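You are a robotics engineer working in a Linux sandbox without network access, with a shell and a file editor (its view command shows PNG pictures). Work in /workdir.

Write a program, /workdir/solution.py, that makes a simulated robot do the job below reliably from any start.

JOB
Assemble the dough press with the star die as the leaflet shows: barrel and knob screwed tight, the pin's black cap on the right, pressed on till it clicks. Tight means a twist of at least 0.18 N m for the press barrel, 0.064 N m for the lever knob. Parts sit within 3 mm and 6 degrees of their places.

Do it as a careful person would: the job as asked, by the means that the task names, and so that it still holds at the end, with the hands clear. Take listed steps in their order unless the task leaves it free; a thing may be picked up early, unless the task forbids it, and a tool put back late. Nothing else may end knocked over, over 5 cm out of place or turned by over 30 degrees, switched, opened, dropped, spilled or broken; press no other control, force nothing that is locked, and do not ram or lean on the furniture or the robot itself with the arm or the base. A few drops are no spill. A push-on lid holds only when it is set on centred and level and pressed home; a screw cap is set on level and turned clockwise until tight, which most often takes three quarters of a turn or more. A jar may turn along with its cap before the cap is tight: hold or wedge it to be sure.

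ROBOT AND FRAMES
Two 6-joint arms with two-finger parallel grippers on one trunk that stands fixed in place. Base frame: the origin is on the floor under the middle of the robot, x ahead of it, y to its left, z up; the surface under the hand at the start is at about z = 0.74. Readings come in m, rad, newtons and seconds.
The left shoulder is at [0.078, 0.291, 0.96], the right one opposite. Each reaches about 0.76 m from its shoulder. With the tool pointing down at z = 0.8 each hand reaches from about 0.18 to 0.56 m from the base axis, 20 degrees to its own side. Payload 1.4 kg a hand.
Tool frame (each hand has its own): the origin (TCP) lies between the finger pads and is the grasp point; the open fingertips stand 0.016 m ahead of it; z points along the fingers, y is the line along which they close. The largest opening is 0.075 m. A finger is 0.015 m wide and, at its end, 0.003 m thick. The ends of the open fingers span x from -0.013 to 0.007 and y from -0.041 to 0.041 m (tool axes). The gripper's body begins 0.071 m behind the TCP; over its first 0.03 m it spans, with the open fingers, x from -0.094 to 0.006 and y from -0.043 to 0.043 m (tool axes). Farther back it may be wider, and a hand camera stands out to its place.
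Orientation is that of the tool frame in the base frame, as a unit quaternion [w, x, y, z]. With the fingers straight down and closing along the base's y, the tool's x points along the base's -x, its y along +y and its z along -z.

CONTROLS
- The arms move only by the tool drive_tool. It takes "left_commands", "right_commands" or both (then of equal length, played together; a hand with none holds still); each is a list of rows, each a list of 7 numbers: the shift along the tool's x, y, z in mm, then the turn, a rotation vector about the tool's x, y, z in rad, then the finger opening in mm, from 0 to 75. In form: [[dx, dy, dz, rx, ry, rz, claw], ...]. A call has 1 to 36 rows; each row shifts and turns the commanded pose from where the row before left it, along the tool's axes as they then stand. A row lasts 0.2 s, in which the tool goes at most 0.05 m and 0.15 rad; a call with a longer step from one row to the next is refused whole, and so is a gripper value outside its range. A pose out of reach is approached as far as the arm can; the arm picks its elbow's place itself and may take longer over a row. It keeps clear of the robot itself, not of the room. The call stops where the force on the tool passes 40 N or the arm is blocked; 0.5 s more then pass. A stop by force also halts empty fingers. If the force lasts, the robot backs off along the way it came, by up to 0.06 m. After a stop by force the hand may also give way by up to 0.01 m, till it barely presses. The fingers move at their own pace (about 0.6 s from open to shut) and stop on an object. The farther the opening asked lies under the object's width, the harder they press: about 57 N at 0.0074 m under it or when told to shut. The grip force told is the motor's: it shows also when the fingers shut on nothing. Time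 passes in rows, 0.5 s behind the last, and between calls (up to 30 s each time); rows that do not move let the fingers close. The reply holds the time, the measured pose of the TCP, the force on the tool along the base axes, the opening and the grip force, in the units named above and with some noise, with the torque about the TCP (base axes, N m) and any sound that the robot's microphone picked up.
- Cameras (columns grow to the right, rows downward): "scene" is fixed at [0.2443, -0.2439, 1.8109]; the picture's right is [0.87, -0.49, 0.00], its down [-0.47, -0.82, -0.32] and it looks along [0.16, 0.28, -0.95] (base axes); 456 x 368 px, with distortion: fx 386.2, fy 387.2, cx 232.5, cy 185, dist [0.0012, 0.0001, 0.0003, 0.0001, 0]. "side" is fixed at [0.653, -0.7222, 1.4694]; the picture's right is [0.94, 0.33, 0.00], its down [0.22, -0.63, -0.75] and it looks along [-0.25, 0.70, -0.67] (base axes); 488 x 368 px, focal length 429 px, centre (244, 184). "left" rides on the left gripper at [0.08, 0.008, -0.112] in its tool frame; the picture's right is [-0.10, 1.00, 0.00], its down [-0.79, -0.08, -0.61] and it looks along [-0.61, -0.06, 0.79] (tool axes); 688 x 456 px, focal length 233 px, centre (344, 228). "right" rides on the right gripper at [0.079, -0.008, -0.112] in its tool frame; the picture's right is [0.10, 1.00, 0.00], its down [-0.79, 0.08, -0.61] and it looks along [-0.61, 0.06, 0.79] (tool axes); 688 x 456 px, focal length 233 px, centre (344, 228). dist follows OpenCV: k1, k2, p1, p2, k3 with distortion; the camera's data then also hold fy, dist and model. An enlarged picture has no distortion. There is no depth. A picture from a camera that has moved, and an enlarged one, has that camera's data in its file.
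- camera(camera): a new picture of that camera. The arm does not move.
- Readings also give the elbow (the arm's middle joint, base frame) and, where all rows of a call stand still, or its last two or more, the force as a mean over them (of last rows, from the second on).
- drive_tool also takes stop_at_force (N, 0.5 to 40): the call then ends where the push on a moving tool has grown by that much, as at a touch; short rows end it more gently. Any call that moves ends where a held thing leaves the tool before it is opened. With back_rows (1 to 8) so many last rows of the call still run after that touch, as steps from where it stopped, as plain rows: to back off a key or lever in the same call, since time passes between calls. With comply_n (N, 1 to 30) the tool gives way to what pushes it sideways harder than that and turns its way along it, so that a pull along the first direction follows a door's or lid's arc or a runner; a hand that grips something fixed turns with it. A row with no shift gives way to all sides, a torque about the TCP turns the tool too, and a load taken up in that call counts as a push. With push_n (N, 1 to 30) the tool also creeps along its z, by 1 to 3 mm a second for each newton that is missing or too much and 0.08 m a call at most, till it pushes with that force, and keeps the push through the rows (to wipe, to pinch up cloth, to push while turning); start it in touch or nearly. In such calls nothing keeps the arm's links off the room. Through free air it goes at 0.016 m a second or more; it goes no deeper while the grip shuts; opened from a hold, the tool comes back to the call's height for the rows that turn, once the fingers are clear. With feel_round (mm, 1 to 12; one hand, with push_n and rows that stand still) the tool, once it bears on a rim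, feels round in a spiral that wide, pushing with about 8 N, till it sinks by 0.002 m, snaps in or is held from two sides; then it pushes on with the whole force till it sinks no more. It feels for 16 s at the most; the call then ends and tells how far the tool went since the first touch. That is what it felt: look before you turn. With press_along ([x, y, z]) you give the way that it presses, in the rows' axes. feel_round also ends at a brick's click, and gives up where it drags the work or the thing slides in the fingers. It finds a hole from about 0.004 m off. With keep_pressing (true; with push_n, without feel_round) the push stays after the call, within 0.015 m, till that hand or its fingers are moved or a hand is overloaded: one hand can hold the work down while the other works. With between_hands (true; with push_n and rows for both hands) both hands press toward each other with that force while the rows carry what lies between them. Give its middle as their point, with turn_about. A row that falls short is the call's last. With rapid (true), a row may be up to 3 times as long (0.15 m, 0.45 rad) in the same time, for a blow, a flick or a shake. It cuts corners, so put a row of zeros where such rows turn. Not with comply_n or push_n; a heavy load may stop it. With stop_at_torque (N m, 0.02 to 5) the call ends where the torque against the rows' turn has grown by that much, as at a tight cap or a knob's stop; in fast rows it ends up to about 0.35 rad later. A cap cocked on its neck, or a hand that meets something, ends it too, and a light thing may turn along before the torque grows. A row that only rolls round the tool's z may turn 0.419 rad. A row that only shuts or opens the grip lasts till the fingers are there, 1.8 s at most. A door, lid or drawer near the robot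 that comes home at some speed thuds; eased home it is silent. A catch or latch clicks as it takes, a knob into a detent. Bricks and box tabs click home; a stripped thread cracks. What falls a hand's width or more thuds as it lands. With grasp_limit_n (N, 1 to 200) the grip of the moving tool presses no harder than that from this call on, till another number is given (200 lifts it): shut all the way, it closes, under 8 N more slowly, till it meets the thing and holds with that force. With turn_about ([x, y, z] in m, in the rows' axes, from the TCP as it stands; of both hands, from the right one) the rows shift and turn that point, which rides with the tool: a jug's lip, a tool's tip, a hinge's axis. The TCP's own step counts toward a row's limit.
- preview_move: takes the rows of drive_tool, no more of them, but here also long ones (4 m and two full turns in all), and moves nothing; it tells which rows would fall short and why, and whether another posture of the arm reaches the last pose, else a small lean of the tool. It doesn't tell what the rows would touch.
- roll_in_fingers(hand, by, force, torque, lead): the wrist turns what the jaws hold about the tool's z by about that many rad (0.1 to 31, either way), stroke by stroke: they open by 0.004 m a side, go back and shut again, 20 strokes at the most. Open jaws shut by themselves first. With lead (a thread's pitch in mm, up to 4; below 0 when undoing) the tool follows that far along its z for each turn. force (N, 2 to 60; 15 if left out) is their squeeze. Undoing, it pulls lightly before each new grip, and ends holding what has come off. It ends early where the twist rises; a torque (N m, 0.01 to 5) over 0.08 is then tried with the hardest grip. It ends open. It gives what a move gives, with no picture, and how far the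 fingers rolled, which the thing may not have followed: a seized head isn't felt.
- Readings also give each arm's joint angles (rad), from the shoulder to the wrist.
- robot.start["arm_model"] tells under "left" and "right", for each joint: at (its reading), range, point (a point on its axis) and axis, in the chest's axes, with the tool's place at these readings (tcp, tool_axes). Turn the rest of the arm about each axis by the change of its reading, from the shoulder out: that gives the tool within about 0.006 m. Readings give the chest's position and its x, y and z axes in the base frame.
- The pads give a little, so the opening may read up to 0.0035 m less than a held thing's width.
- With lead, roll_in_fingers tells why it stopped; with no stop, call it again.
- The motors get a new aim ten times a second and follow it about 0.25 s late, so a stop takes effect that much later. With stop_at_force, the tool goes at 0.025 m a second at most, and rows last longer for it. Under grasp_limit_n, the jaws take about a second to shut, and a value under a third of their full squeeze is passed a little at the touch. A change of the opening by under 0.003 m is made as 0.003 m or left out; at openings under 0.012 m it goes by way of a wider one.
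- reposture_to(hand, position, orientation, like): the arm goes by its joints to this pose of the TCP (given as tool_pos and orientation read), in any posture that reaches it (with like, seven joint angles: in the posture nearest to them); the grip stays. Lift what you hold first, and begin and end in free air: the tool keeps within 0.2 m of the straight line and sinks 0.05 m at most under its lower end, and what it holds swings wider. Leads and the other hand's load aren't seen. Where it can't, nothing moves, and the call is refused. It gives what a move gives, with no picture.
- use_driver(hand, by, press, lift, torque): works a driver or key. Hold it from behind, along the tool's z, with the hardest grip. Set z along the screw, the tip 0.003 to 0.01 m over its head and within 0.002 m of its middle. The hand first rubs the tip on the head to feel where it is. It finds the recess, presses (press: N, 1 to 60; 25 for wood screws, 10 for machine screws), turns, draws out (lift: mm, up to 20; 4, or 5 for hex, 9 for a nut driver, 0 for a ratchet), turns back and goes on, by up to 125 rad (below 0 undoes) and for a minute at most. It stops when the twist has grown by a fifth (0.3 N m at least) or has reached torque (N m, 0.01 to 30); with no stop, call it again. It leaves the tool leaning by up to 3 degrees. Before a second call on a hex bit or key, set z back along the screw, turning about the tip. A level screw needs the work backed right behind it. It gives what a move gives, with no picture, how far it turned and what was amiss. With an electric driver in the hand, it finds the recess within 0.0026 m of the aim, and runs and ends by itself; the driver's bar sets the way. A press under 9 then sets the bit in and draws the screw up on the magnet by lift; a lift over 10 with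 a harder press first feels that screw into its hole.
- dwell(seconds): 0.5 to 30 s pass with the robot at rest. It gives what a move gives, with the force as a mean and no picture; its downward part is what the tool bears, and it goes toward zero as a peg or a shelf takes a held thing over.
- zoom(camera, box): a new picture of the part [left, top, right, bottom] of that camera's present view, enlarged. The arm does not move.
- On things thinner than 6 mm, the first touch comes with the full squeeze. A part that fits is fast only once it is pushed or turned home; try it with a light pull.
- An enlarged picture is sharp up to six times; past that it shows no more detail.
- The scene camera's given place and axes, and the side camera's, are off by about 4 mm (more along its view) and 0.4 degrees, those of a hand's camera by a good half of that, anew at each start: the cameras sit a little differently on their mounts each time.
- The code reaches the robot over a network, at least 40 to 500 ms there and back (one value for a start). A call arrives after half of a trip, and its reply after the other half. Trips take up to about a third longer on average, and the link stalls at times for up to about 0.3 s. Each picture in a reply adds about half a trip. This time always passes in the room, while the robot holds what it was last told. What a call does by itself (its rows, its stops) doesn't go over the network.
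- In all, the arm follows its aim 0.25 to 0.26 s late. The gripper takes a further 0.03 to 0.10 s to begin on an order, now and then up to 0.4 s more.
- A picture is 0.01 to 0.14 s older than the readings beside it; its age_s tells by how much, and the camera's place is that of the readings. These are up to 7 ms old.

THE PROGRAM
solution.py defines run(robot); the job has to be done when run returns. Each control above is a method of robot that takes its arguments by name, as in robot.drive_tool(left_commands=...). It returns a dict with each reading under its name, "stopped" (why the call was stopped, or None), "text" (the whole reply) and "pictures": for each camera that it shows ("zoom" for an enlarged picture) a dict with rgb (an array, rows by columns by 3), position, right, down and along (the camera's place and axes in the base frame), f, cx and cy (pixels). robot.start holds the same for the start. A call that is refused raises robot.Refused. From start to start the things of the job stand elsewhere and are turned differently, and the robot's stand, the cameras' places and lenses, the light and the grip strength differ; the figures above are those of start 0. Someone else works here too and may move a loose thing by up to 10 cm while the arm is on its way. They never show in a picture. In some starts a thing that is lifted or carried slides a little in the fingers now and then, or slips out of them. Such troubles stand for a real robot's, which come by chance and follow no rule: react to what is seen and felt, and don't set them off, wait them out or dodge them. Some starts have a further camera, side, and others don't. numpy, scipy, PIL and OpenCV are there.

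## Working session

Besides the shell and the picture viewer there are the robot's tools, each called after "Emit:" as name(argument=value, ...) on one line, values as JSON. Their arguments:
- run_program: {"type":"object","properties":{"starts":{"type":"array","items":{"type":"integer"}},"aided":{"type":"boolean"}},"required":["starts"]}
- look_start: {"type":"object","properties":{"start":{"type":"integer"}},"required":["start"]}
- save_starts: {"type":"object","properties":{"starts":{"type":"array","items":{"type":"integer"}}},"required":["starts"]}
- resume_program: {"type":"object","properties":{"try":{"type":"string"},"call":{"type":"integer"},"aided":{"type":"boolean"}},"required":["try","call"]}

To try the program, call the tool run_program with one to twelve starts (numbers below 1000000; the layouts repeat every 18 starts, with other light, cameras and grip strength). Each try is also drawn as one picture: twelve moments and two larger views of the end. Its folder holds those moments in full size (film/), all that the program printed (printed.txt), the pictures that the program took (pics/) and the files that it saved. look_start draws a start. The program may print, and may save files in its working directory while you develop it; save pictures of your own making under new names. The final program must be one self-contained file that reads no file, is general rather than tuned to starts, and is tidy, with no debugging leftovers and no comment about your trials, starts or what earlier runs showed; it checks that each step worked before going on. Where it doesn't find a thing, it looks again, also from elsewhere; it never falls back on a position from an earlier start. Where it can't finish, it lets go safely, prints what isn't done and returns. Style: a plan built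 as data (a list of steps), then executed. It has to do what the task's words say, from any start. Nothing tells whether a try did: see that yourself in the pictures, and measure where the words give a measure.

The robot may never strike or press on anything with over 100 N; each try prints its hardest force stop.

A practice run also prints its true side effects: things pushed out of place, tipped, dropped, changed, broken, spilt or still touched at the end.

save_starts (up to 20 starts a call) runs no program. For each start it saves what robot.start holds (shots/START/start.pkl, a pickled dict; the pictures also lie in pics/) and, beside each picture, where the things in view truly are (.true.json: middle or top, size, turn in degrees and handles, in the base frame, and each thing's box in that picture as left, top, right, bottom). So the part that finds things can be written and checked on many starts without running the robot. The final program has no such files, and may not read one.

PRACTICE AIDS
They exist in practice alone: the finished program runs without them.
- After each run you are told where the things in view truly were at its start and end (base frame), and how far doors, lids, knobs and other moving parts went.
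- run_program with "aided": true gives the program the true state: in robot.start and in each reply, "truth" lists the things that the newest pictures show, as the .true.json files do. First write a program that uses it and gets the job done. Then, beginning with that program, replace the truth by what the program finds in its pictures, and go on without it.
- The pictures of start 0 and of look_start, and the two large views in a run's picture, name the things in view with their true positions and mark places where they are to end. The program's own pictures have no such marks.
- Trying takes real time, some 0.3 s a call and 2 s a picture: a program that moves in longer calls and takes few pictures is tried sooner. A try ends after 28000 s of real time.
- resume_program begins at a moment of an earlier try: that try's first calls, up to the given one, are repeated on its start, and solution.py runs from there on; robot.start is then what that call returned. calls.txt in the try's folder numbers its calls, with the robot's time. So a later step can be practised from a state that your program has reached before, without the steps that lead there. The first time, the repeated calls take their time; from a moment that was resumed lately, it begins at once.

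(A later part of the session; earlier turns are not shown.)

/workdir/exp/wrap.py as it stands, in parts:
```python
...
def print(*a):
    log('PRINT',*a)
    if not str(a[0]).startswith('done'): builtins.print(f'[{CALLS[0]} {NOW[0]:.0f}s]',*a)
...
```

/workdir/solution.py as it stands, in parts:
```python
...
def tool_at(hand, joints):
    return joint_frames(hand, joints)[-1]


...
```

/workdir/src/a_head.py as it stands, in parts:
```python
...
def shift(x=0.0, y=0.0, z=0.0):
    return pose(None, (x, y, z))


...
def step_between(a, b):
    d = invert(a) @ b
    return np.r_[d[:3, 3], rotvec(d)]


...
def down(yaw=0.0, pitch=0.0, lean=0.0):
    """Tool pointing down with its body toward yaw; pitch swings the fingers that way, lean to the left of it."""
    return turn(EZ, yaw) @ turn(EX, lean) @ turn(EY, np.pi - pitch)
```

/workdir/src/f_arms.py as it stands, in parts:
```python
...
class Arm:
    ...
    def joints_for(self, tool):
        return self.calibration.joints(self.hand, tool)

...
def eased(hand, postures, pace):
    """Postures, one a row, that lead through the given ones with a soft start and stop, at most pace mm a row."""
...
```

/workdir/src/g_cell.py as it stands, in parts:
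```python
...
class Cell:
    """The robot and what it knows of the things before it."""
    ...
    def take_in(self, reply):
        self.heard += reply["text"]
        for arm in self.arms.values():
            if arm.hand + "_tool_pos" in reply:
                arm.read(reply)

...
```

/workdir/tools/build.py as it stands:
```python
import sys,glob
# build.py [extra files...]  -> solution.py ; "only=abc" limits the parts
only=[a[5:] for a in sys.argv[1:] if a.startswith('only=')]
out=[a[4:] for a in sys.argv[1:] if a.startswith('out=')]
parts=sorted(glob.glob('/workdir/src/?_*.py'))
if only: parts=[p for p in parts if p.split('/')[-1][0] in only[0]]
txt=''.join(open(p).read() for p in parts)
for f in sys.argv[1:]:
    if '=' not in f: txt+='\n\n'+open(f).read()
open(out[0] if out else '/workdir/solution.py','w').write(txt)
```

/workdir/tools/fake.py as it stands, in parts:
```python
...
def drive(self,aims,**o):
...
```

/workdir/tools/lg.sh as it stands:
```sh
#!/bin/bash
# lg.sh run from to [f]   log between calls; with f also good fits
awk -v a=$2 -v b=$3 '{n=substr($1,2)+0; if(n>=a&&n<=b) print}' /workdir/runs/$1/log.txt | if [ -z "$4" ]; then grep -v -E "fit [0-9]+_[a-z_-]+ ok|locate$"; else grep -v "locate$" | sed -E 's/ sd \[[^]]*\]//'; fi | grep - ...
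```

```bash
cd /workdir; ls runs/033_start0/film runs/033_start0/pics | grep -v json | sed -n 1,48p | tr '\n' ' '; cat runs/033_start0/printed.txt | head -20; cat tools/mont.py
```

```text
runs/033_start0/film: 00_0s.png 01_38s.png 02_68s.png 03_98s.png 04_141s.png 05_198s.png 06_231s.png 07_320s.png 08_402s.png 09_457s.png 10_492s.png 11_531s.png  runs/033_start0/pics: 000_left.png 000_right.png 000_scene.png 000_side.png 004_scene.png 005_zoom.png 006_zoom.png 007_zoom.png 008_zoom.png 009_zoom.png 010_zoom.png 011_zoom.png 012_zoom.png 013_zoom.png 014_zoom.png 016_zoom.png 017_zoom.png 018_zoom.png 019_zoom.png 020_zoom.png 021_zoom.png 022_zoom.png 023_zoom.png 024_zoom.png 025_zoom.png 028_zoom.png 030_zoom.png 033_zoom.png 037_zoom.png 039_zoom.png 042_zoom.png 043_scene.png 044_scene.png [62 89s] DROPPED knob ([0.359, -0.128, 0.758], 140.0, 141) found
[121 230s] DROPPED lever ([0.541, 0.211, 0.748], -30.0, 90) not found
[183 352s] DROPPED die ([0.417, -0.045, 0.747], 128.0, 0) found
[219 420s] DROPPED dish ([0.653, 0.292, 0.751], 119.0, 0) found
[248 465s] DROPPED pin ([0.458, 0.203, 0.748], 126.0, 97) found
end 274 531s cpu 20
import sys
from PIL import Image, ImageDraw
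# usage: mont.py out cols scale files...
out=sys.argv[1]; cols=int(sys.argv[2]); sc=float(sys.argv[3]); fs=sys.argv[4:]
ims=[Image.open(f).convert('RGB') for f in fs]
ims=[i.resize((int(i.width*sc),int(i.height*sc)),Image.LANCZOS) for i in ims]
w=max(i.width for i in ims); h=max(i.height for i in ims)
rows=(len(ims)+cols-1)//cols
M=Image.new('RGB',(w*cols,h*rows))
for k,i in enumerate(ims):
    d=ImageDraw.Draw(i); t='/'.join(fs[k].split('/')[-3:]).replace('/pics','').replace('.png','')
    d.rectangle([0,0,6*len(t)+4,11],fill=(0,0,0)); d.text((2,0),t,fill=(255,255,0))
    M.paste(i,((k%cols)*w,(k//cols)*h))
M.save(out)
```

```bash
cd /workdir; python3 tools/mont.py view/a.png 2 1.5 runs/033_start0/pics/043_scene.png runs/033_start0/film/01_38s.png runs/033_start0/pics/000_side.png runs/033_start0/pics/044_scene.png
```

```text
(no output)
```

View /workdir/view/a.png

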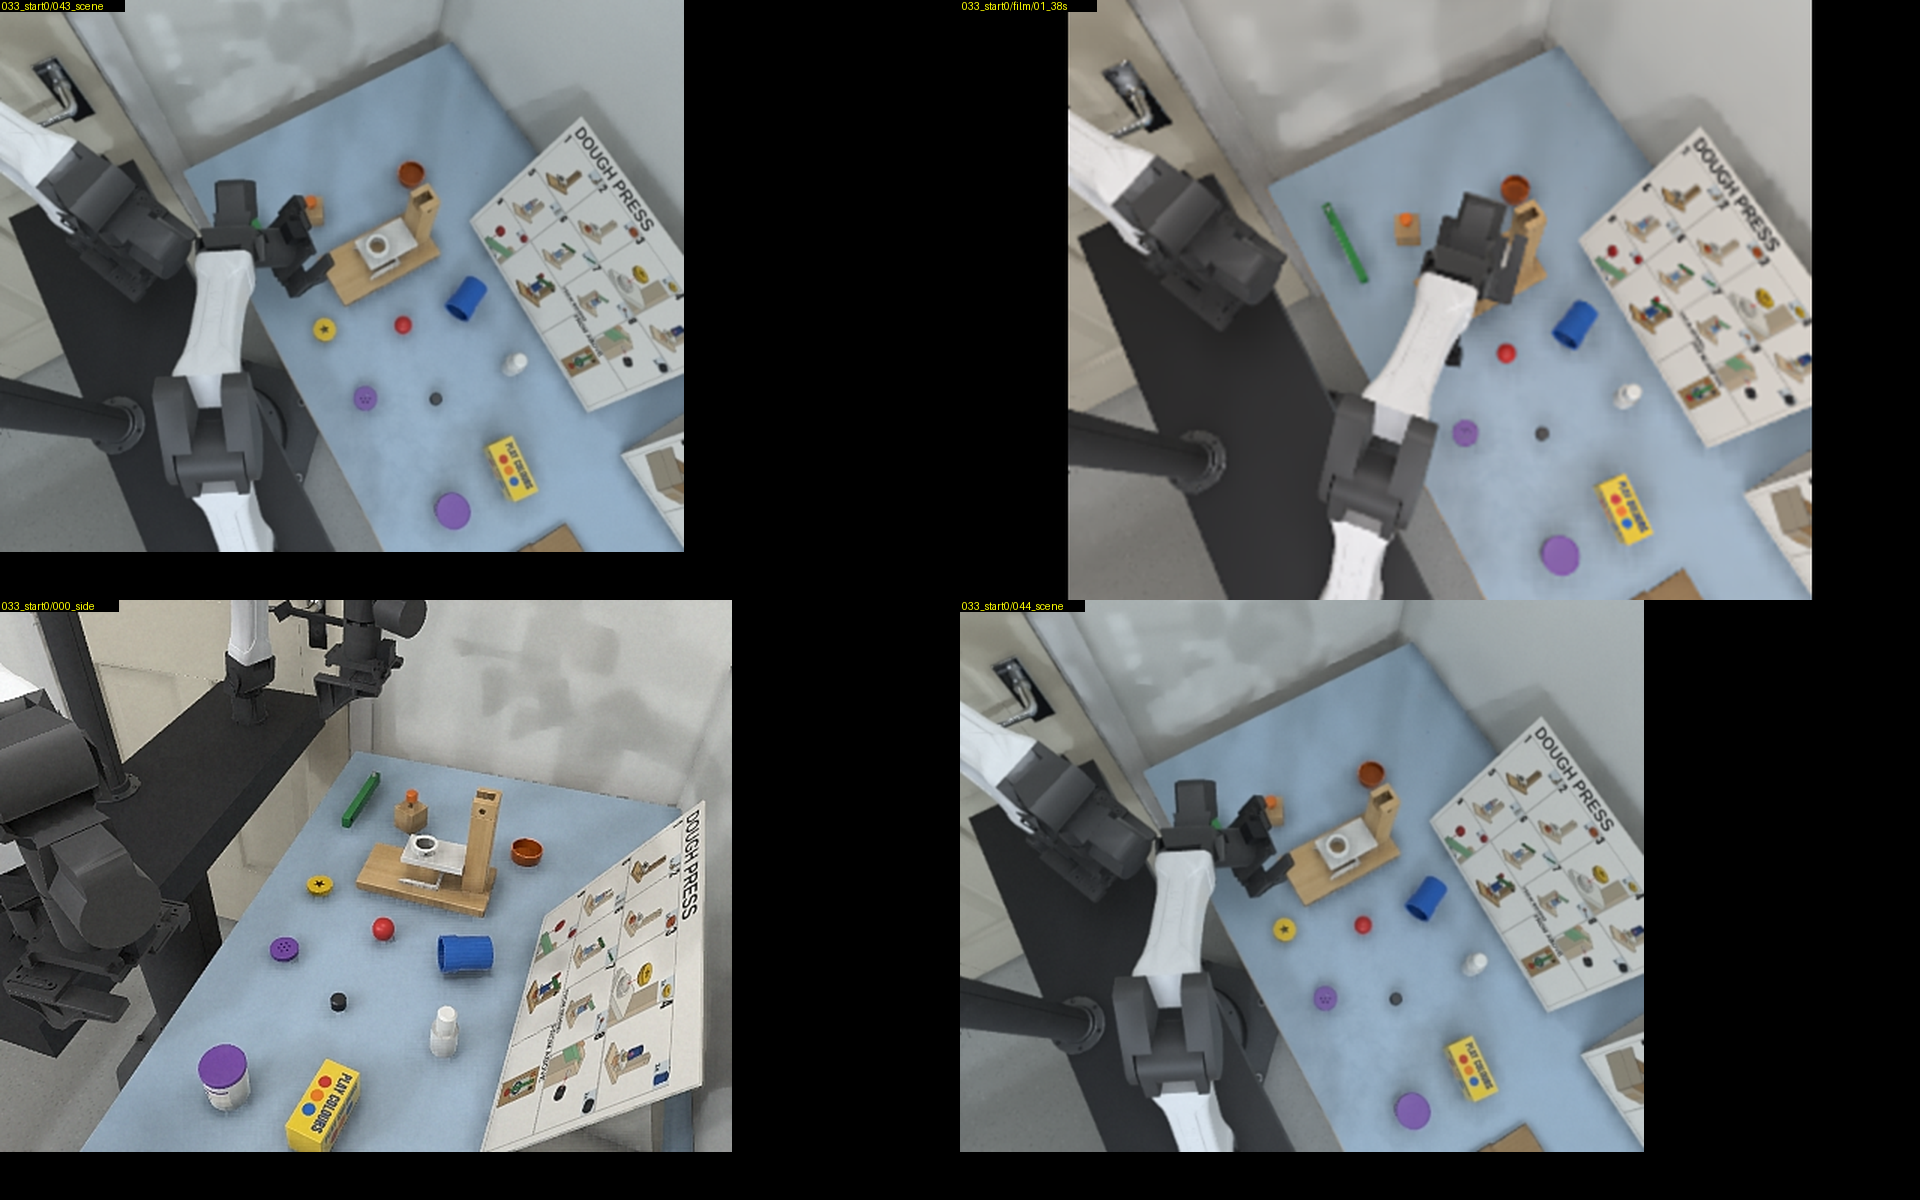

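```bash
cd /workdir; cat > exp/e13.py <<'E'
np.set_printoptions(precision=3,suppress=True,linewidth=200)
def run(robot):
    cell=Cell(robot); arm=cell.arms['right']
    goals=[shift(300,-300,1000)@down(0,0),shift(480,-50,950)@down(0.5,0.5),shift(400,-400,900)@down(-0.3,0.2),shift(300,-300,1000)@down(0,0)]
    def tour(tag):
        for g in goals:
            cell.drive({arm:eased('right',np.array([arm.aim,joints_for('right',g)]),30.0)})
            print(tag,arm.aim-arm.joints,step_between(tool_at('right',arm.aim),tool_at('right',arm.joints)))
    def resync():
        t=tool_at('right',arm.aim); q=Rotation.from_matrix(t[:3,:3]).as_quat()[[3,0,1,2]]
        r=robot.reposture_to(hand='right',position=[float(v) for v in t[:3,3]/1000],orientation=[float(v) for v in q],like=[float(v) for v in last['right_joint angles']])
        cell.take_in(r); print('resync',r['time_s'],[l for l in r['text'].split('\n') if not l.startswith(('left','right','chest'))],arm.aim-arm.joints)
    tour('first'); tour('second')
    last=robot.dwell(seconds=0.5); print(last['time_s'])
    print(robot.preview_move(right_commands=[[0,0,0,0,0,0,75]])['text'])
    resync(); tour('synced'); 
    last=robot.drive_tool(right_commands=[[10,5,0,0.04,0.03,0.05,75]]); cell.take_in(last)
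    tour('off')
    last=robot.dwell(seconds=0.5); print(last['time_s'])
    resync(); tour('synced')
    print(robot.preview_move(right_commands=[[-600,0,0,0,0,0,75]])['text'])
E
python3 tools/build.py exp/e13.py
```

```text
(no output)
```

Emit:
run_program(starts=[0], aided=true)

```text
start 0: the program ran to its end; ended at 57 s after 27 calls; force stops 0; side effects: none; picture: runs/034_start0/film.png
truly, at the start (base frame, m): press stand middle [0.488, 0.072, 0.837], turned -90.0 degrees; catch dish middle [0.634, 0.193, 0.751], turned 121.0 degrees; star die middle [0.325, -0.003, 0.747], turned 147.0 degrees; press piston middle [0.591, -0.231, 0.777], turned -70.0 degrees; press lever middle [0.308, 0.255, 0.756], turned 178.0 degrees; pivot pin middle [0.418, 0.215, 0.78], turned 63.0 degrees; press barrel middle [0.585, -0.085, 0.766], turned 24.0 degrees; pin cap middle [0.438, -0.214, 0.749], turned -80.0 degrees; lever knob middle [0.456, -0.069, 0.757], turned 126.0 degrees; salt dough tub middle [0.358, -0.38, 0.771], turned -78.0 degrees; pin block middle [0.418, 0.215, 0.762], turned -117.0 degrees; brown carton left bottom flap middle [0.323, -0.565, 0.748], turned to 0.0 degrees (shut 90.0, open 0.0); brown carton front bottom flap middle [0.319, -0.595, 0.742], turned to 0.0 degrees (shut 90.0, open 0.0); brown carton left wall middle [0.403, -0.565, 0.748], turned to 2.0 degrees (shut 90.0, open 0.0); play colour box middle [0.483, -0.375, 0.765], turned -97.0 degrees; brown carton middle [0.403, -0.595, 0.742], turned -90.0 degrees
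truly, at the end (base frame, m): press stand middle [0.488, 0.072, 0.837], turned -90.0 degrees; catch dish middle [0.634, 0.193, 0.751], turned 121.0 degrees; star die middle [0.325, -0.003, 0.747], turned 147.0 degrees; press piston middle [0.591, -0.231, 0.777], turned -70.0 degrees; press lever middle [0.308, 0.255, 0.756], turned 178.0 degrees; pivot pin middle [0.418, 0.215, 0.78], turned 63.0 degrees; press barrel middle [0.585, -0.085, 0.766], turned 24.0 degrees; pin cap middle [0.438, -0.214, 0.749], turned -80.0 degrees; lever knob middle [0.456, -0.069, 0.757], turned 126.0 degrees; salt dough tub middle [0.358, -0.38, 0.771], turned -78.0 degrees; pin block middle [0.418, 0.215, 0.762], turned -117.0 degrees; noodle die middle [0.328, -0.15, 0.747], turned 90.0 degrees; play colour box middle [0.483, -0.375, 0.765], turned -97.0 degrees; brown carton left bottom flap middle [0.323, -0.565, 0.748], turned to 0.0 degrees (shut 90.0, open 0.0); brown carton left wall middle [0.403, -0.565, 0.748], turned to 2.0 degrees (shut 90.0, open 0.0); brown carton front bottom flap middle [0.319, -0.595, 0.742], turned to 0.0 degrees (shut 90.0, open 0.0)
truly, parts that move: brown carton left bottom flap turns from 90 (shut) to 0 (open) degrees: 0 at the start, 0 to 0 on the way, 0 at the end; brown carton front bottom flap turns from 90 (shut) to 0 (open) degrees: 0 at the start, 0 to 0 on the way, 0 at the end; brown carton left wall turns from 90 (shut) to 0 (open) degrees: 2 at the start, 2 to 2 on the way, 2 at the end; door lever turns from 0 (shut) to 40 (open) degrees: -0 at the start, -0 to -0 on the way, -0 at the end; brown carton left top flap turns from 90 (shut) to 0 (open) degrees: 0 at the start, 0 to 0 on the way, 0 at the end
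first [ 0.01  -0.005 -0.003  0.011  0.     0.01 ] [-2.2   -3.     2.2    0.    -0.003  0.   ]
first [ 0.009  0.014 -0.013 -0.009 -0.003  0.005] [ 3.536 -4.386 -3.755  0.002  0.008  0.003]
first [-0.01  -0.009  0.006  0.005  0.01  -0.008] [-2.008  2.415  2.141  0.008 -0.002 -0.002]
first [ 0.01  -0.009 -0.013  0.012  0.002 -0.002] [-0.3   -2.6    5.2    0.002  0.01   0.012]
second [ 0.009 -0.01  -0.012  0.012  0.002 -0.002] [-0.4   -2.5    5.2    0.002  0.01   0.012]
second [ 0.007  0.006 -0.006 -0.012 -0.003  0.009] [ 3.394 -3.525 -2.082  0.     0.011 -0.003]
second [-0.003 -0.01   0.001  0.01   0.007 -0.003] [-1.6    0.268  3.283  0.006 -0.002 -0.001]
second [ 0.005 -0.003 -0.016  0.008  0.002 -0.002] [ 1.5   -1.5    4.2    0.002  0.01   0.007]
22.1
every row is in reach
resync 23.4 ['time_s: 23.4'] [ 0.004 -0.002 -0.014  0.007  0.003 -0.002]
synced [ 0.003 -0.002 -0.014  0.007  0.002 -0.002] [ 1.5   -1.1    3.6    0.002  0.009  0.005]
synced [ 0.002  0.02  -0.02  -0.006 -0.002 -0.002] [ 4.163 -0.77  -4.667 -0.001  0.006  0.003]
synced [-0.005 -0.007  0.001  0.005  0.008 -0.004] [-0.675  0.862  2.177  0.006  0.001 -0.002]
synced [ 0.003 -0.015 -0.001  0.001  0.002 -0.003] [-0.5   -0.9    3.5    0.002  0.015  0.006]
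off [-0.028 -0.002 -0.003 -0.021  0.033 -0.075] [ 5.4    4.2   -0.     0.035  0.023  0.047]
off [ 0.01  -0.028 -0.001 -0.031  0.033 -0.038] [13.897 -8.99   9.728  0.041  0.057  0.044]
off [-0.006  0.028 -0.043 -0.002  0.06  -0.043] [12.183 -6.282 -1.245  0.06   0.015  0.036]
off [-0.033 -0.007 -0.017 -0.022  0.043 -0.087] [8.8   4.4   3.9   0.046 0.044 0.053]
45.9
resync 46.9 ['time_s: 46.9'] [-0.005 -0.006 -0.009 -0.008  0.005 -0.007]
synced [-0.003 -0.007 -0.009 -0.007  0.005 -0.005] [3.3   0.    3.    0.005 0.023 0.002]
synced [ 0.006  0.009 -0.013 -0.007 -0.005  0.005] [ 4.336 -2.296 -1.571 -0.002  0.012 -0.   ]
synced [-0.008 -0.012  0.006  0.006  0.008 -0.008] [-2.151  2.092  2.987  0.006 -0.001 -0.   ]
synced [ 0.006 -0.008 -0.014  0.007  0.002 -0.002] [ 1.1   -1.7    5.     0.002  0.015  0.008]
right hand would fall short: row 1 (row 1: joint 4 at its end (1 is at the shoulder); short by 0.48 m and 0.0 rad; no clear posture reaches the last pose from here)
```

```bash
cd /workdir; awk '$1>=275 && $1<=300' runs/033_start11/moves.txt | cut -c1-200; tools/lg.sh 033_start11 270 300; ls runs/033_start11 | tr '\n' ' '; grep -n -E "^29[0-9] " runs/033_start11/calls.txt;  ls runs/033_start11/film
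```

```text
275 {} right n3 claw 64 pos [586.6 -97.4 766.4] F [ 3.6  1.4 -1. ] T [-0.04  0.04 -0.02] gap 64.7 grip 0.0
276 {} right n4 claw 64 pos [585.1 -94.3 766.7] F [ 1.4  0.2 -0.4] T [-0.01  0.05  0.  ] gap 64.7 grip 0.0
278 {'grasp_limit_n': 30.0} right n1 claw 0 pos [584.9 -93.8 766.9] F [-0.2  0.8 -0.3] T [ 0.03 -0.01  0.02] gap 49.1 grip 28.0
279 {} right n5 claw 0 pos [583.9 -97.4 805.8] F [ 0.1  0.2 -0.3] T [ 0.   -0.03 -0.01] gap 49.1 grip 28.0
282 {} right n10 claw 63 pos [ 538.5 -216.8  814.4] F [2.9 0.1 0.1] T [0.01 0.02 0.04] gap 24.6 grip 0.0
283 {} left n3 claw 48 pos [ 226.8  334.2 1009.9] F [0.4 0.8 0.3] T [-0.03  0.   -0.02] gap 48.4 grip 0.1
284 {} right n3 claw 63 pos [ 558.  -162.5  812.5] F [-1.2 -0.2  0.2] T [ 0.    0.01 -0.01] gap 62.8 grip 0.1
285 {} right n1 claw 64 pos [ 558.  -162.2  812.4] F [-1.3 -0.7 -0.5] T [ 0.01 -0.03  0.02] gap 62.8 grip 0.1
287 {} left n13 claw 48 pos [ 115.8  180.8 1010.6] F [ 1.   0.4 -0.3] T [-0.01  0.03 -0.02] gap 48.4 grip 0.2
288 {} right n19 claw 64 pos [ 141.9 -244.5  990.1] F [0.2 0.1 0.9] T [0.05 0.03 0.02] gap 62.8 grip 0.0
293 {} right n18 claw 64 pos [ 591.1 -133.   844.7] F [-3.5 -1.4  0.3] T [-0.01  0.01 -0.06] gap 62.8 grip 0.1
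295 {} right n14 claw 64 pos [567.5 -70.4 826.7] F [ 2.   0.8 -0.3] T [-0.02  0.03  0.01] gap 62.8 grip 0.0
297 {} right n18 claw 64 pos [ 299.6 -356.2 1001.7] F [ 1.1 -0.5  1.4] T [-0.01  0.    0.  ] gap 62.8 grip 0.1
298 {} left n13 claw 48 pos [ 231.3  334.6 1010.1] F [ 0.1 -0.5 -0.3] T [0.02 0.01 0.02] gap 48.4 grip 0.1
299 {} right n7 claw 64 pos [ 297.4 -355.5  998.9] F [1.9 0.7 0.9] T [0. 0. 0.] gap 62.8 grip 0.0
[281 512s] pick <barrel right hold 18 mark 0.38 rest [422. -312. 767.]> 
[282 515s] STOP drive_tool stopped in row 8 (right hand): the held thing left the tool; the commanded pose is now the measured one
[282 515s] INJECTED DROP barrel at [545. -222. 814.]
[282 515s] TROUBLE dropped go<travel<approach<put_down<fetch<drop_test
[288 530s] TRUE-MOVE press stand 80 mm to [377. 33. 837.] tilt 0
[290 530s] survey .. 
[290 530s] PRINT DROPPED barrel ([0.564, -0.178, 0.766], -1.0, 93) found
[297 546s] text: the right wrist leant on something, up to 6 N
[297 546s] true stand [377. 33. -112.] believed [461. 9.59 -101.74]
[297 546s] STEP 12 take the hands clear cpu 20
[299 552s] true stand [377. 33. -112.] believed [461. 9.59 -101.74]
calls.txt cp_0.pkl cp_114.pkl cp_130.pkl cp_16.pkl cp_168.pkl cp_203.pkl cp_234.pkl cp_264.pkl cp_29.pkl cp_297.pkl cp_44.pkl cp_78.pkl drop_1_knob.pkl drop_2_cap.pkl drop_3_piston.pkl drop_4_die.pkl drop_5_dish.pkl drop_6_pin.pkl drop_7_barrel.pkl film film.png fits log.txt moves.txt pics printed.txt solution.py start.pkl tp_127.pkl tp_144.pkl tp_181.pkl tp_214.pkl tp_244.pkl tp_282.pkl tp_57.pkl tp_91.pkl 290:290 530.9 s zoom
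291:291 531.6 s camera
292:292 532.1 s zoom
293:293 536.7 s drive_tool
294:294 537.1 s zoom
295:295 540.9 s drive_tool
296:296 541.2 s zoom
297:297 545.9 s drive_tool
298:298 549.5 s drive_tool
299:299 551.7 s drive_tool
00_0s.png
01_38s.png
02_78s.png
03_115s.png
04_173s.png
05_219s.png
06_302s.png
07_369s.png
08_426s.png
09_459s.png
10_512s.png
11_552s.png
```

```bash
cd /workdir; for f in runs/0*/log.txt; do grep -H -E "left the tool" $f | grep -v 033_ | cut -c1-140; done; echo; for r in $(grep -l "left the tool" runs/0*/log.txt | grep -v 033_); do d=$(dirname $r); for n in $(grep "left the tool" $r | sed -E 's/^\[([0-9]+).*/\1/'); do echo "== $d $n"; awk -v n=$n '$1>=n-6 && $1<=n' $d/moves.txt | cut -c1-130; awk -v a=$n '{k=substr($1,2)+0; if(k>=a-6&&k<=a+12) print}' $r | grep -E "pick|TRUE-MOVE|TROUBLE" | cut -c1-150; done; done; ls runs | wc -l; ls runs/*/log.txt | tr '\n' ' '
```

```text
runs/018_start5/log.txt:[28 53s] STOP drive_tool stopped in row 3 (left hand): the held thing left the tool; the commanded pose is now the m
runs/030_start5/log.txt:[119 185s] STOP drive_tool stopped in row 5 (right hand): the held thing left the tool; the commanded pose is now th
runs/030_start5/log.txt:[119 185s] TROUBLE the right arm was stopped: stopped in row 5 (right hand): the held thing left the tool; the comma
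runs/030_start5/log.txt:[119 185s] PRINT trouble with 'set the barrel on the neck': the right arm was stopped: stopped in row 5 (right hand)
runs/032_start10/log.txt:[266 449s] STOP drive_tool stopped in row 8 (left hand): the held thing left the tool; the commanded pose is now th
runs/032_start10/log.txt:[266 449s] TROUBLE the left arm was stopped: stopped in row 8 (left hand): the held thing left the tool; the comman
runs/032_start10/log.txt:[266 449s] PRINT trouble with 'lay the lever in the slot': the left arm was stopped: stopped in row 8 (left hand): 
runs/032_start10/log.txt:[406 667s] STOP drive_tool stopped in row 9 (right hand): the held thing left the tool; the commanded pose is now t
runs/032_start10/log.txt:[406 667s] TROUBLE the right arm was stopped: stopped in row 9 (right hand): the held thing left the tool; the comm
runs/032_start10/log.txt:[406 667s] PRINT trouble with 'press the cap on from the right till it clicks': the right arm was stopped: stopped 

== runs/018_start5 28
== runs/030_start5 119
113 {} right n4 claw 64 pos [577.1 -64.7 775.2] F [0.6 0.6 1. ] T [-0.06 -0.01 -0.01] gap 64.0 grip 0.1
114 {} right n3 claw 64 pos [578.1 -65.2 776.4] F [ 0.3 -1.4 -0.4] T [ 0.02  0.01 -0.01] gap 64.0 grip 0.0
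116 {'grasp_limit_n': 30.0} right n1 claw 0 pos [578.4 -65.  776.8] F [-0.9 -0.2 -0.7] T [0.   0.   0.02] gap 48.3 grip 27.2
117 {} right n5 claw 0 pos [575.8 -65.9 816.9] F [ 1.   0.  -1.6] T [ 0.02 -0.02 -0.01] gap 48.3 grip 27.0
119 {} right n23 claw 0 pos [538.3 -82.7 890.8] F [0.6 0.5 0.4] T [ 0.03  0.   -0.01] gap 3.2 grip 0.2
[118 180s]  pick  <barrel right hold 35 mark 0.36 rest None> -> None 
[119 185s] TROUBLE the right arm was stopped: stopped in row 5 (right hand): the held thing left the tool; the commanded pose is now the measured one 
== runs/030_start5 119
113 {} right n4 claw 64 pos [577.1 -64.7 775.2] F [0.6 0.6 1. ] T [-0.06 -0.01 -0.01] gap 64.0 grip 0.1
114 {} right n3 claw 64 pos [578.1 -65.2 776.4] F [ 0.3 -1.4 -0.4] T [ 0.02  0.01 -0.01] gap 64.0 grip 0.0
116 {'grasp_limit_n': 30.0} right n1 claw 0 pos [578.4 -65.  776.8] F [-0.9 -0.2 -0.7] T [0.   0.   0.02] gap 48.3 grip 27.2
117 {} right n5 claw 0 pos [575.8 -65.9 816.9] F [ 1.   0.  -1.6] T [ 0.02 -0.02 -0.01] gap 48.3 grip 27.0
119 {} right n23 claw 0 pos [538.3 -82.7 890.8] F [0.6 0.5 0.4] T [ 0.03  0.   -0.01] gap 3.2 grip 0.2
[118 180s]  pick  <barrel right hold 35 mark 0.36 rest None> -> None 
[119 185s] TROUBLE the right arm was stopped: stopped in row 5 (right hand): the held thing left the tool; the commanded pose is now the measured one 
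== runs/030_start5 119
113 {} right n4 claw 64 pos [577.1 -64.7 775.2] F [0.6 0.6 1. ] T [-0.06 -0.01 -0.01] gap 64.0 grip 0.1
114 {} right n3 claw 64 pos [578.1 -65.2 776.4] F [ 0.3 -1.4 -0.4] T [ 0.02  0.01 -0.01] gap 64.0 grip 0.0
116 {'grasp_limit_n': 30.0} right n1 claw 0 pos [578.4 -65.  776.8] F [-0.9 -0.2 -0.7] T [0.   0.   0.02] gap 48.3 grip 27.2
117 {} right n5 claw 0 pos [575.8 -65.9 816.9] F [ 1.   0.  -1.6] T [ 0.02 -0.02 -0.01] gap 48.3 grip 27.0
119 {} right n23 claw 0 pos [538.3 -82.7 890.8] F [0.6 0.5 0.4] T [ 0.03  0.   -0.01] gap 3.2 grip 0.2
[118 180s]  pick  <barrel right hold 35 mark 0.36 rest None> -> None 
[119 185s] TROUBLE the right arm was stopped: stopped in row 5 (right hand): the held thing left the tool; the commanded pose is now the measured one 
== runs/032_start10 266
260 {} left n7 claw 42 pos [433.3 234.8 760.1] F [0.  0.1 0.3] T [0.01 0.07 0.  ] gap 42.2 grip 0.1
261 {} left n3 claw 42 pos [434.7 235.7 762.1] F [ 0.9  0.6 -0.3] T [ 0.   -0.01  0.  ] gap 42.2 grip 0.0
263 {'grasp_limit_n': 45.0} left n1 claw 0 pos [435.3 236.2 762.2] F [-0.2 -0.3 -0.3] T [-0.02  0.01  0.02] gap 15.6 grip 36.3
264 {} left n5 claw 0 pos [436.  235.3 808.7] F [-0.2  0.2 -1.7] T [-0.03  0.01 -0.02] gap 15.6 grip 36.7
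266 {} left n19 claw 0 pos [416.9 236.9 811. ] F [-0.2  1.   0.2] T [ 0.   -0.03  0.02] gap 0.0 grip 18.9
[265 446s]  pick  <lever left hold 7 mark 0.54 rest [410. 210. 740.]> -> None 
[266 449s] TROUBLE the left arm was stopped: stopped in row 8 (left hand): the held thing left the tool; the commanded pose is now the measured one mo
== runs/032_start10 266
260 {} left n7 claw 42 pos [433.3 234.8 760.1] F [0.  0.1 0.3] T [0.01 0.07 0.  ] gap 42.2 grip 0.1
261 {} left n3 claw 42 pos [434.7 235.7 762.1] F [ 0.9  0.6 -0.3] T [ 0.   -0.01  0.  ] gap 42.2 grip 0.0
263 {'grasp_limit_n': 45.0} left n1 claw 0 pos [435.3 236.2 762.2] F [-0.2 -0.3 -0.3] T [-0.02  0.01  0.02] gap 15.6 grip 36.3
264 {} left n5 claw 0 pos [436.  235.3 808.7] F [-0.2  0.2 -1.7] T [-0.03  0.01 -0.02] gap 15.6 grip 36.7
266 {} left n19 claw 0 pos [416.9 236.9 811. ] F [-0.2  1.   0.2] T [ 0.   -0.03  0.02] gap 0.0 grip 18.9
[265 446s]  pick  <lever left hold 7 mark 0.54 rest [410. 210. 740.]> -> None 
[266 449s] TROUBLE the left arm was stopped: stopped in row 8 (left hand): the held thing left the tool; the commanded pose is now the measured one mo
== runs/032_start10 266
260 {} left n7 claw 42 pos [433.3 234.8 760.1] F [0.  0.1 0.3] T [0.01 0.07 0.  ] gap 42.2 grip 0.1
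261 {} left n3 claw 42 pos [434.7 235.7 762.1] F [ 0.9  0.6 -0.3] T [ 0.   -0.01  0.  ] gap 42.2 grip 0.0
263 {'grasp_limit_n': 45.0} left n1 claw 0 pos [435.3 236.2 762.2] F [-0.2 -0.3 -0.3] T [-0.02  0.01  0.02] gap 15.6 grip 36.3
264 {} left n5 claw 0 pos [436.  235.3 808.7] F [-0.2  0.2 -1.7] T [-0.03  0.01 -0.02] gap 15.6 grip 36.7
266 {} left n19 claw 0 pos [416.9 236.9 811. ] F [-0.2  1.   0.2] T [ 0.   -0.03  0.02] gap 0.0 grip 18.9
[265 446s]  pick  <lever left hold 7 mark 0.54 rest [410. 210. 740.]> -> None 
[266 449s] TROUBLE the left arm was stopped: stopped in row 8 (left hand): the held thing left the tool; the commanded pose is now the measured one mo
== runs/032_start10 406
400 {} right n6 claw 48 pos [ 335.7 -299.9  752.3] F [0.5 0.  0.7] T [ 0.01  0.   -0.01] gap 48.0 grip 0.0
401 {} right n4 claw 48 pos [ 339.1 -300.5  755.3] F [ 1.1  0.6 -0.6] T [-0.04  0.    0.01] gap 48.0 grip 0.1
403 {'grasp_limit_n': 60.0} right n1 claw 0 pos [ 339.4 -300.6  755.6] F [ 0.2 -1.   0.2] T [ 0.01 -0.01  0.03] gap 20.7 grip 57.6
404 {} right n5 claw 0 pos [ 338.5 -299.7  799.7] F [-0.8 -0.5 -1.2] T [-0.02 -0.02  0.01] gap 20.7 grip 58.1
406 {} right n17 claw 0 pos [ 491.2 -196.3  828.3] F [-1.5  0.   0.6] T [-0.06 -0.01 -0.03] gap 0.0 grip 42.5
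[405 664s]  pick  <cap right hold 5 mark 0.68 rest None> -> None 
[406 667s] TROUBLE the right arm was stopped: stopped in row 9 (right hand): the held thing left the tool; the commanded pose is now the measured one 
== runs/032_start10 406
400 {} right n6 claw 48 pos [ 335.7 -299.9  752.3] F [0.5 0.  0.7] T [ 0.01  0.   -0.01] gap 48.0 grip 0.0
401 {} right n4 claw 48 pos [ 339.1 -300.5  755.3] F [ 1.1  0.6 -0.6] T [-0.04  0.    0.01] gap 48.0 grip 0.1
403 {'grasp_limit_n': 60.0} right n1 claw 0 pos [ 339.4 -300.6  755.6] F [ 0.2 -1.   0.2] T [ 0.01 -0.01  0.03] gap 20.7 grip 57.6
404 {} right n5 claw 0 pos [ 338.5 -299.7  799.7] F [-0.8 -0.5 -1.2] T [-0.02 -0.02  0.01] gap 20.7 grip 58.1
406 {} right n17 claw 0 pos [ 491.2 -196.3  828.3] F [-1.5  0.   0.6] T [-0.06 -0.01 -0.03] gap 0.0 grip 42.5
[405 664s]  pick  <cap right hold 5 mark 0.68 rest None> -> None 
[406 667s] TROUBLE the right arm was stopped: stopped in row 9 (right hand): the held thing left the tool; the commanded pose is now the measured one 
== runs/032_start10 406
400 {} right n6 claw 48 pos [ 335.7 -299.9  752.3] F [0.5 0.  0.7] T [ 0.01  0.   -0.01] gap 48.0 grip 0.0
401 {} right n4 claw 48 pos [ 339.1 -300.5  755.3] F [ 1.1  0.6 -0.6] T [-0.04  0.    0.01] gap 48.0 grip 0.1
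403 {'grasp_limit_n': 60.0} right n1 claw 0 pos [ 339.4 -300.6  755.6] F [ 0.2 -1.   0.2] T [ 0.01 -0.01  0.03] gap 20.7 grip 57.6
404 {} right n5 claw 0 pos [ 338.5 -299.7  799.7] F [-0.8 -0.5 -1.2] T [-0.02 -0.02  0.01] gap 20.7 grip 58.1
406 {} right n17 claw 0 pos [ 491.2 -196.3  828.3] F [-1.5  0.   0.6] T [-0.06 -0.01 -0.03] gap 0.0 grip 42.5
[405 664s]  pick  <cap right hold 5 mark 0.68 rest None> -> None 
[406 667s] TROUBLE the right arm was stopped: stopped in row 9 (right hand): the held thing left the tool; the commanded pose is now the measured one 
75
runs/004_start0/log.txt runs/005_start0/log.txt runs/005_start11/log.txt runs/005_start5/log.txt runs/006_start13/log.txt runs/006_start4/log.txt runs/007_start0/log.txt runs/008_start0/log.txt runs/009_start0/log.txt runs/010_start0/log.txt runs/011_start0/log.txt runs/011_start7/log.txt runs/012_start0/log.txt runs/013_start7/log.txt runs/014_start7/log.txt runs/015_start5/log.txt runs/015_start7/log.txt runs/016_start4/log.txt runs/017_start13/log.txt runs/017_start14/log.txt runs/018_start5/log.txt runs/018_start7/log.txt runs/019_start7/log.txt runs/020_start7/log.txt runs/021_start7/log.txt runs/022_start7/log.txt runs/023_start7/log.txt runs/024_start7/log.txt runs/025_start7/log.txt runs/026_start7/log.txt runs/027_start18/log.txt runs/027_start19/log.txt runs/027_start20/log.txt runs/027_start21/log.txt runs/027_start22/log.txt runs/027_start23/log.txt runs/027_start24/log.txt runs/027_start25/log.txt runs/027_start26/log.txt runs/028_start27/log.txt runs/028_start28/log.txt runs/028_start29/log.txt runs/028_start30/log.txt runs/028_start31/log.txt runs/028_start32/log.txt runs/028_start33/log.txt runs/028_start34/log.txt runs/028_start35/log.txt runs/029_start1/log.txt runs/029_start2/log.txt runs/029_start6/log.txt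 runs/029_start7/log.txt runs/030_start0/log.txt runs/030_start2/log.txt runs/030_start5/log.txt runs/030_start7/log.txt runs/031_start1/log.txt runs/031_start3/log.txt runs/031_start6/log.txt runs/031_start8/log.txt runs/032_start10/log.txt runs/032_start11/log.txt runs/032_start8/log.txt runs/032_start9/log.txt runs/033_start0/log.txt runs/033_start11/log.txt runs/033_start2/log.txt runs/033_start5/log.txt runs/033_start7/log.txt runs/033_start9/log.txt awk: fatal: cannot open file `runs/018_start5/moves.txt' for reading: No such file or directory
```

```bash
cd /workdir; grep -n -E "STEP (4|16|17) " runs/032_start11/log.txt; grep -E "dish" runs/032_start11/log.txt | cut -c1-200 | tail -24; cat tools/fv.py | head -40; for r in 030_start7 030_start0 031_start1 031_start3 031_start6 032_start9; do grep -E "true stand.*dish" runs/$r/log.txt | head -1 | cut -c1-160;  grep -E "inspect +dish" runs/$r/log.txt | cut -c1-160; done
```

```text
48:[45 78s] STEP 4 slide the dish under the shelf cpu 7
418:[647 1152s] STEP 16 see that the dish is still at its stop cpu 42
425:[651 1161s] STEP 17 take the hands clear cpu 42
[46 78s]  plan_haul  dish .. -> <dish left hold 9 mark 0.68 rest None> 
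[48 83s]      fit 0035_dish ok  sup 0.87 cov 0.65 n 431 f 699 moved [ 0.7 -0.3 -0.4  0.1 -0.  -0.1] sd [0.2 0.1 0.1 0.1 0.1 5. ] sight
[51 88s]      fit 0036_dish ok  sup 0.86 cov 0.72 n 508 f 699 moved [-0.3 -0.6  0.3 -0.1 -0.2 -0.1] sd [0.2 0.1 0.1 0.1 0.1 5. ] sight
[54 92s]      fit 0037_dish ok  sup 0.72 cov 0.74 n 654 f 949 moved [ 0.5 -1.5 -0.3  0.  -0.3 -0. ] sd [0.1 0.1 0.1 0.1 0.1 0.7] see_load
[54 92s]  pick  <dish left hold 9 mark 0.68 rest None> -> None 
[57 95s]      fit 0039_dish ok  sup 0.68 cov 0.74 n 648 f 949 moved [ 0.8 -0.2 -0.2 -0.1 -0.2  0. ] sd [0.2 0.1 0.1 0.1 0.1 0.7] see_load
[62 103s]      fit 0041_dish ok  sup 0.76 cov 0.61 n 660 f 954 moved [-1.   0.3  0.3  0.   0.3 -0. ] sd [0.1 0.1 0.1 0.1 0.1 0.7] see_load
[68 111s]      fit 0043_dish ok  sup 0.86 cov 0.50 n 458 f 699 moved [ 0.8  2.5  0.5 -0.   0.2  0. ] sd [0.1 0.2 0.1 0.2 0.2 0. ] see_mounted
[68 111s]  inspect  dish left .. -> (left, [  0.8 -58.5   0.5  -0.    0.2   0. ]) 
[73 127s]   TRUE-MOVE catch dish 47 mm to [422.  35. 771.] tilt 0
[74 130s]   TRUE-MOVE catch dish 8 mm to [430.  33. 771.] tilt 0
[76 133s]  nudge  dish -> right 
[78 133s]      fit 0046_dish ok  sup 0.77 cov 0.60 n 251 f 699 moved [-0.7 -2.7  0.2  0.3 -0.2 -0. ] sd [0.2 0.3 0.2 0.3 0.3 0. ] see_mounted
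[78 133s]  inspect  dish right .. -> (right, [-0.7 -2.7  0.2  0.3 -0.2 -0. ]) 
[88 152s]  nudge  dish -> right 
[90 152s]      fit 0049_dish ok  sup 0.78 cov 0.60 n 249 f 697 moved [-0.6 -1.1  0.2  0.2 -0.2 -0. ] sd [0.2 0.3 0.2 0.3 0.3 0. ] see_mounted
[90 152s]  inspect  dish right .. -> (right, [-0.6 -1.1  0.2  0.2 -0.2 -0. ]) 
[90 152s]   true stand [ 441.   30. -104.] believed [ 445.28   24.87 -104.61] dish [ 0.2 -9.2 31. ]
[90 152s] PRINT done: slide the dish under the shelf
[115 188s]   true stand [ 441.   30. -104.] believed [ 445.58   26.31 -104.35] dish [ 0.2 -9.2 31. ] die [-0.2 -7.3 86. ]
[647 1152s] STEP 16 see that the dish is still at its stop cpu 42
[651 1161s]      fit 0229_dish ok  sup 0.79 cov 0.56 n 244 f 699 moved [-1.1  0.7  0.2 -0.1 -0.   0. ] sd [0.3 0.4 0.2 0.3 0.3 0. ] see_mounted
[651 1161s]  inspect  dish None .. -> (right, [-1.7 -0.3  0.4  0.1 -0.2 -0. ]) 
[651 1161s] PRINT done: see that the dish is still at its stop
# fv.py run cols scale fitnumbers/callnumbers(c123)... -> view/a.png
from bp import *
import sys
def load(run,n):
    p=glob.glob(f'/workdir/runs/{run}/fits/{int(n):04d}_*.pkl')[0]; d=pickle.load(open(p,'rb'))
    v=View.__new__(View); v.rgb=pic(run,d['call']).astype(np.float32); v.at,v.f,v.centre,v.table=d['at'],d['f'],d['centre'],d['table']; v.size=np.array(v.rgb.shape[1::-1])
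    sh=lambda n: hand_shapes(n[1]) if isinstance(n,tuple) else SHAPES[n[:-1]][-1:] if n.endswith('-') else SHAPES[n]
    d['view']=v; d['others']=[Body(sh(n),at) for n,at in d['others']]; d['shapes']=sh(d['name']); return d
def pic(run,call):
    files=sorted((f for f in glob.glob(f'/workdir/runs/{run}/pics/*.png') if '/000_' not in f),key=lambda f:int(f.split('/')[-1].split('_')[0]))
    calls=[int(l.split()[0]) for l in open(f'/workdir/runs/{run}/calls.txt') if l.split()[-1] in('zoom','camera')]
    calls=calls[len(calls)-len(files):]
    return np.array(Image.open(files[calls.index(call)]).convert('RGB'))
if __name__=='__main__':
    run=sys.argv[1]; ims=[]; k=float(sys.argv[3])
    for a in sys.argv[4:]:
        if '_' in a: run=a; continue
        if a[0]=='c': im=pic(run,int(a[1:]))
        else: d=load(run,a); im=draw(d['view'],[Body(d['shapes'],d['result'])],d['others'],1)
        im=cv2.resize(im,None,fx=k,fy=k,interpolation=cv2.INTER_AREA); cv2.putText(im,a,(3,14),0,0.5,(255,255,0),1); ims.append(im)
    sheet(ims,int(sys.argv[2]))
[90 110s]   true stand [ 447.  115. -101.] believed [ 459.85  111.41 -101.1 ] dish [ 0.4 -7.1 31. ]
[80 94s]  inspect  dish left .. -> (left, [  1.  -58.9   0.3  -0.1   0.   -0. ]) 
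[90 110s]  inspect  dish left .. -> (left, [ 1.1  1.3  0.2  0.1 -0.2 -0. ]) 
[722 1061s]  inspect  dish None .. -> (left, [-0.9 -7.7  0.4  0.  -0.2 -0. ]) 
[732 1076s]  inspect  dish left .. -> (left, [ 1.6 -0.3  0.1  0.2  0.3  0. ]) 
[87 132s]   true stand [488.  72. -90.] believed [491.82  74.92 -90.06] dish [ 0. -9. 31.]
[74 106s]  inspect  dish left .. -> (left, [  0.8 -58.9   0.7   0.    0.1   0. ]) 
[87 132s]  inspect  dish right .. -> (right, [-0.2 -0.4  0.4 -0.  -0.1  0. ]) 
[756 1236s]  inspect  dish None .. -> (right, [-0.8  0.1  0.6 -0.1 -0.1 -0. ]) 
[106 174s]   true stand [ 461.   35. -105.] believed [ 464.66   33.1  -105.59] dish [ 0.4 -9.2 31. ]
[85 140s]  inspect  dish left .. -> (left, [  0.3 -60.2   0.4   0.1   0.2   0. ]) 
[97 162s]  inspect  dish right .. -> (right, [-0.3 -3.   0.2  0.1  0.3 -0. ]) 
[106 174s]  inspect  dish right .. -> (right, [-0.2 -1.5  0.1  0.2  0.4  0. ]) 
[689 1133s]  inspect  dish None .. -> (left, [-0.3 -0.7  0.3  0.  -0.  -0. ]) 
[99 145s]   true stand [ 482.   35. -100.] believed [ 486.08   32.46 -100.45] dish [ 0.6 -9.  31. ]
[90 129s]  inspect  dish left .. -> (left, [  1.  -59.3   0.4  -0.2   0.   -0. ]) 
[99 145s]  inspect  dish left .. -> (left, [ 1.4 -0.9  0.3  0.1  0.1  0. ]) 
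[739 1096s]  inspect  dish None .. -> (left, [ 0.  -0.7  0.4 -0.  -0.2 -0. ]) 
[120 176s]   true stand [484.  27. -98.] believed [480.92  31.39 -97.32] dish [ 0.3 -9.1 31. ]
[108 154s]  inspect  dish left .. -> (left, [ -0.2 -60.1   0.8  -0.   -0.   -0. ]) 
[120 176s]  inspect  dish right .. -> (right, [-0.6 -0.6  0.5  0.1 -0.  -0. ]) 
[727 1072s]  inspect  dish None .. -> (left, [-0.9  0.3  0.5  0.1 -0.2 -0. ]) 
[102 139s]   true stand [ 471.  126. -112.] believed [ 469.89  120.72 -112.63] dish [ 0.8 -7.2 31. ]
[92 122s]  inspect  dish left .. -> (left, [ -1.1 -59.4   0.5   0.3   0.1  -0. ]) 
[102 139s]  inspect  dish left .. -> (left, [-0.4  0.7  0.3  0.   0.5  0. ]) 
[643 977s]  inspect  dish None .. -> (left, [-0.5  2.   0.6  0.   0.1 -0. ]) 
```

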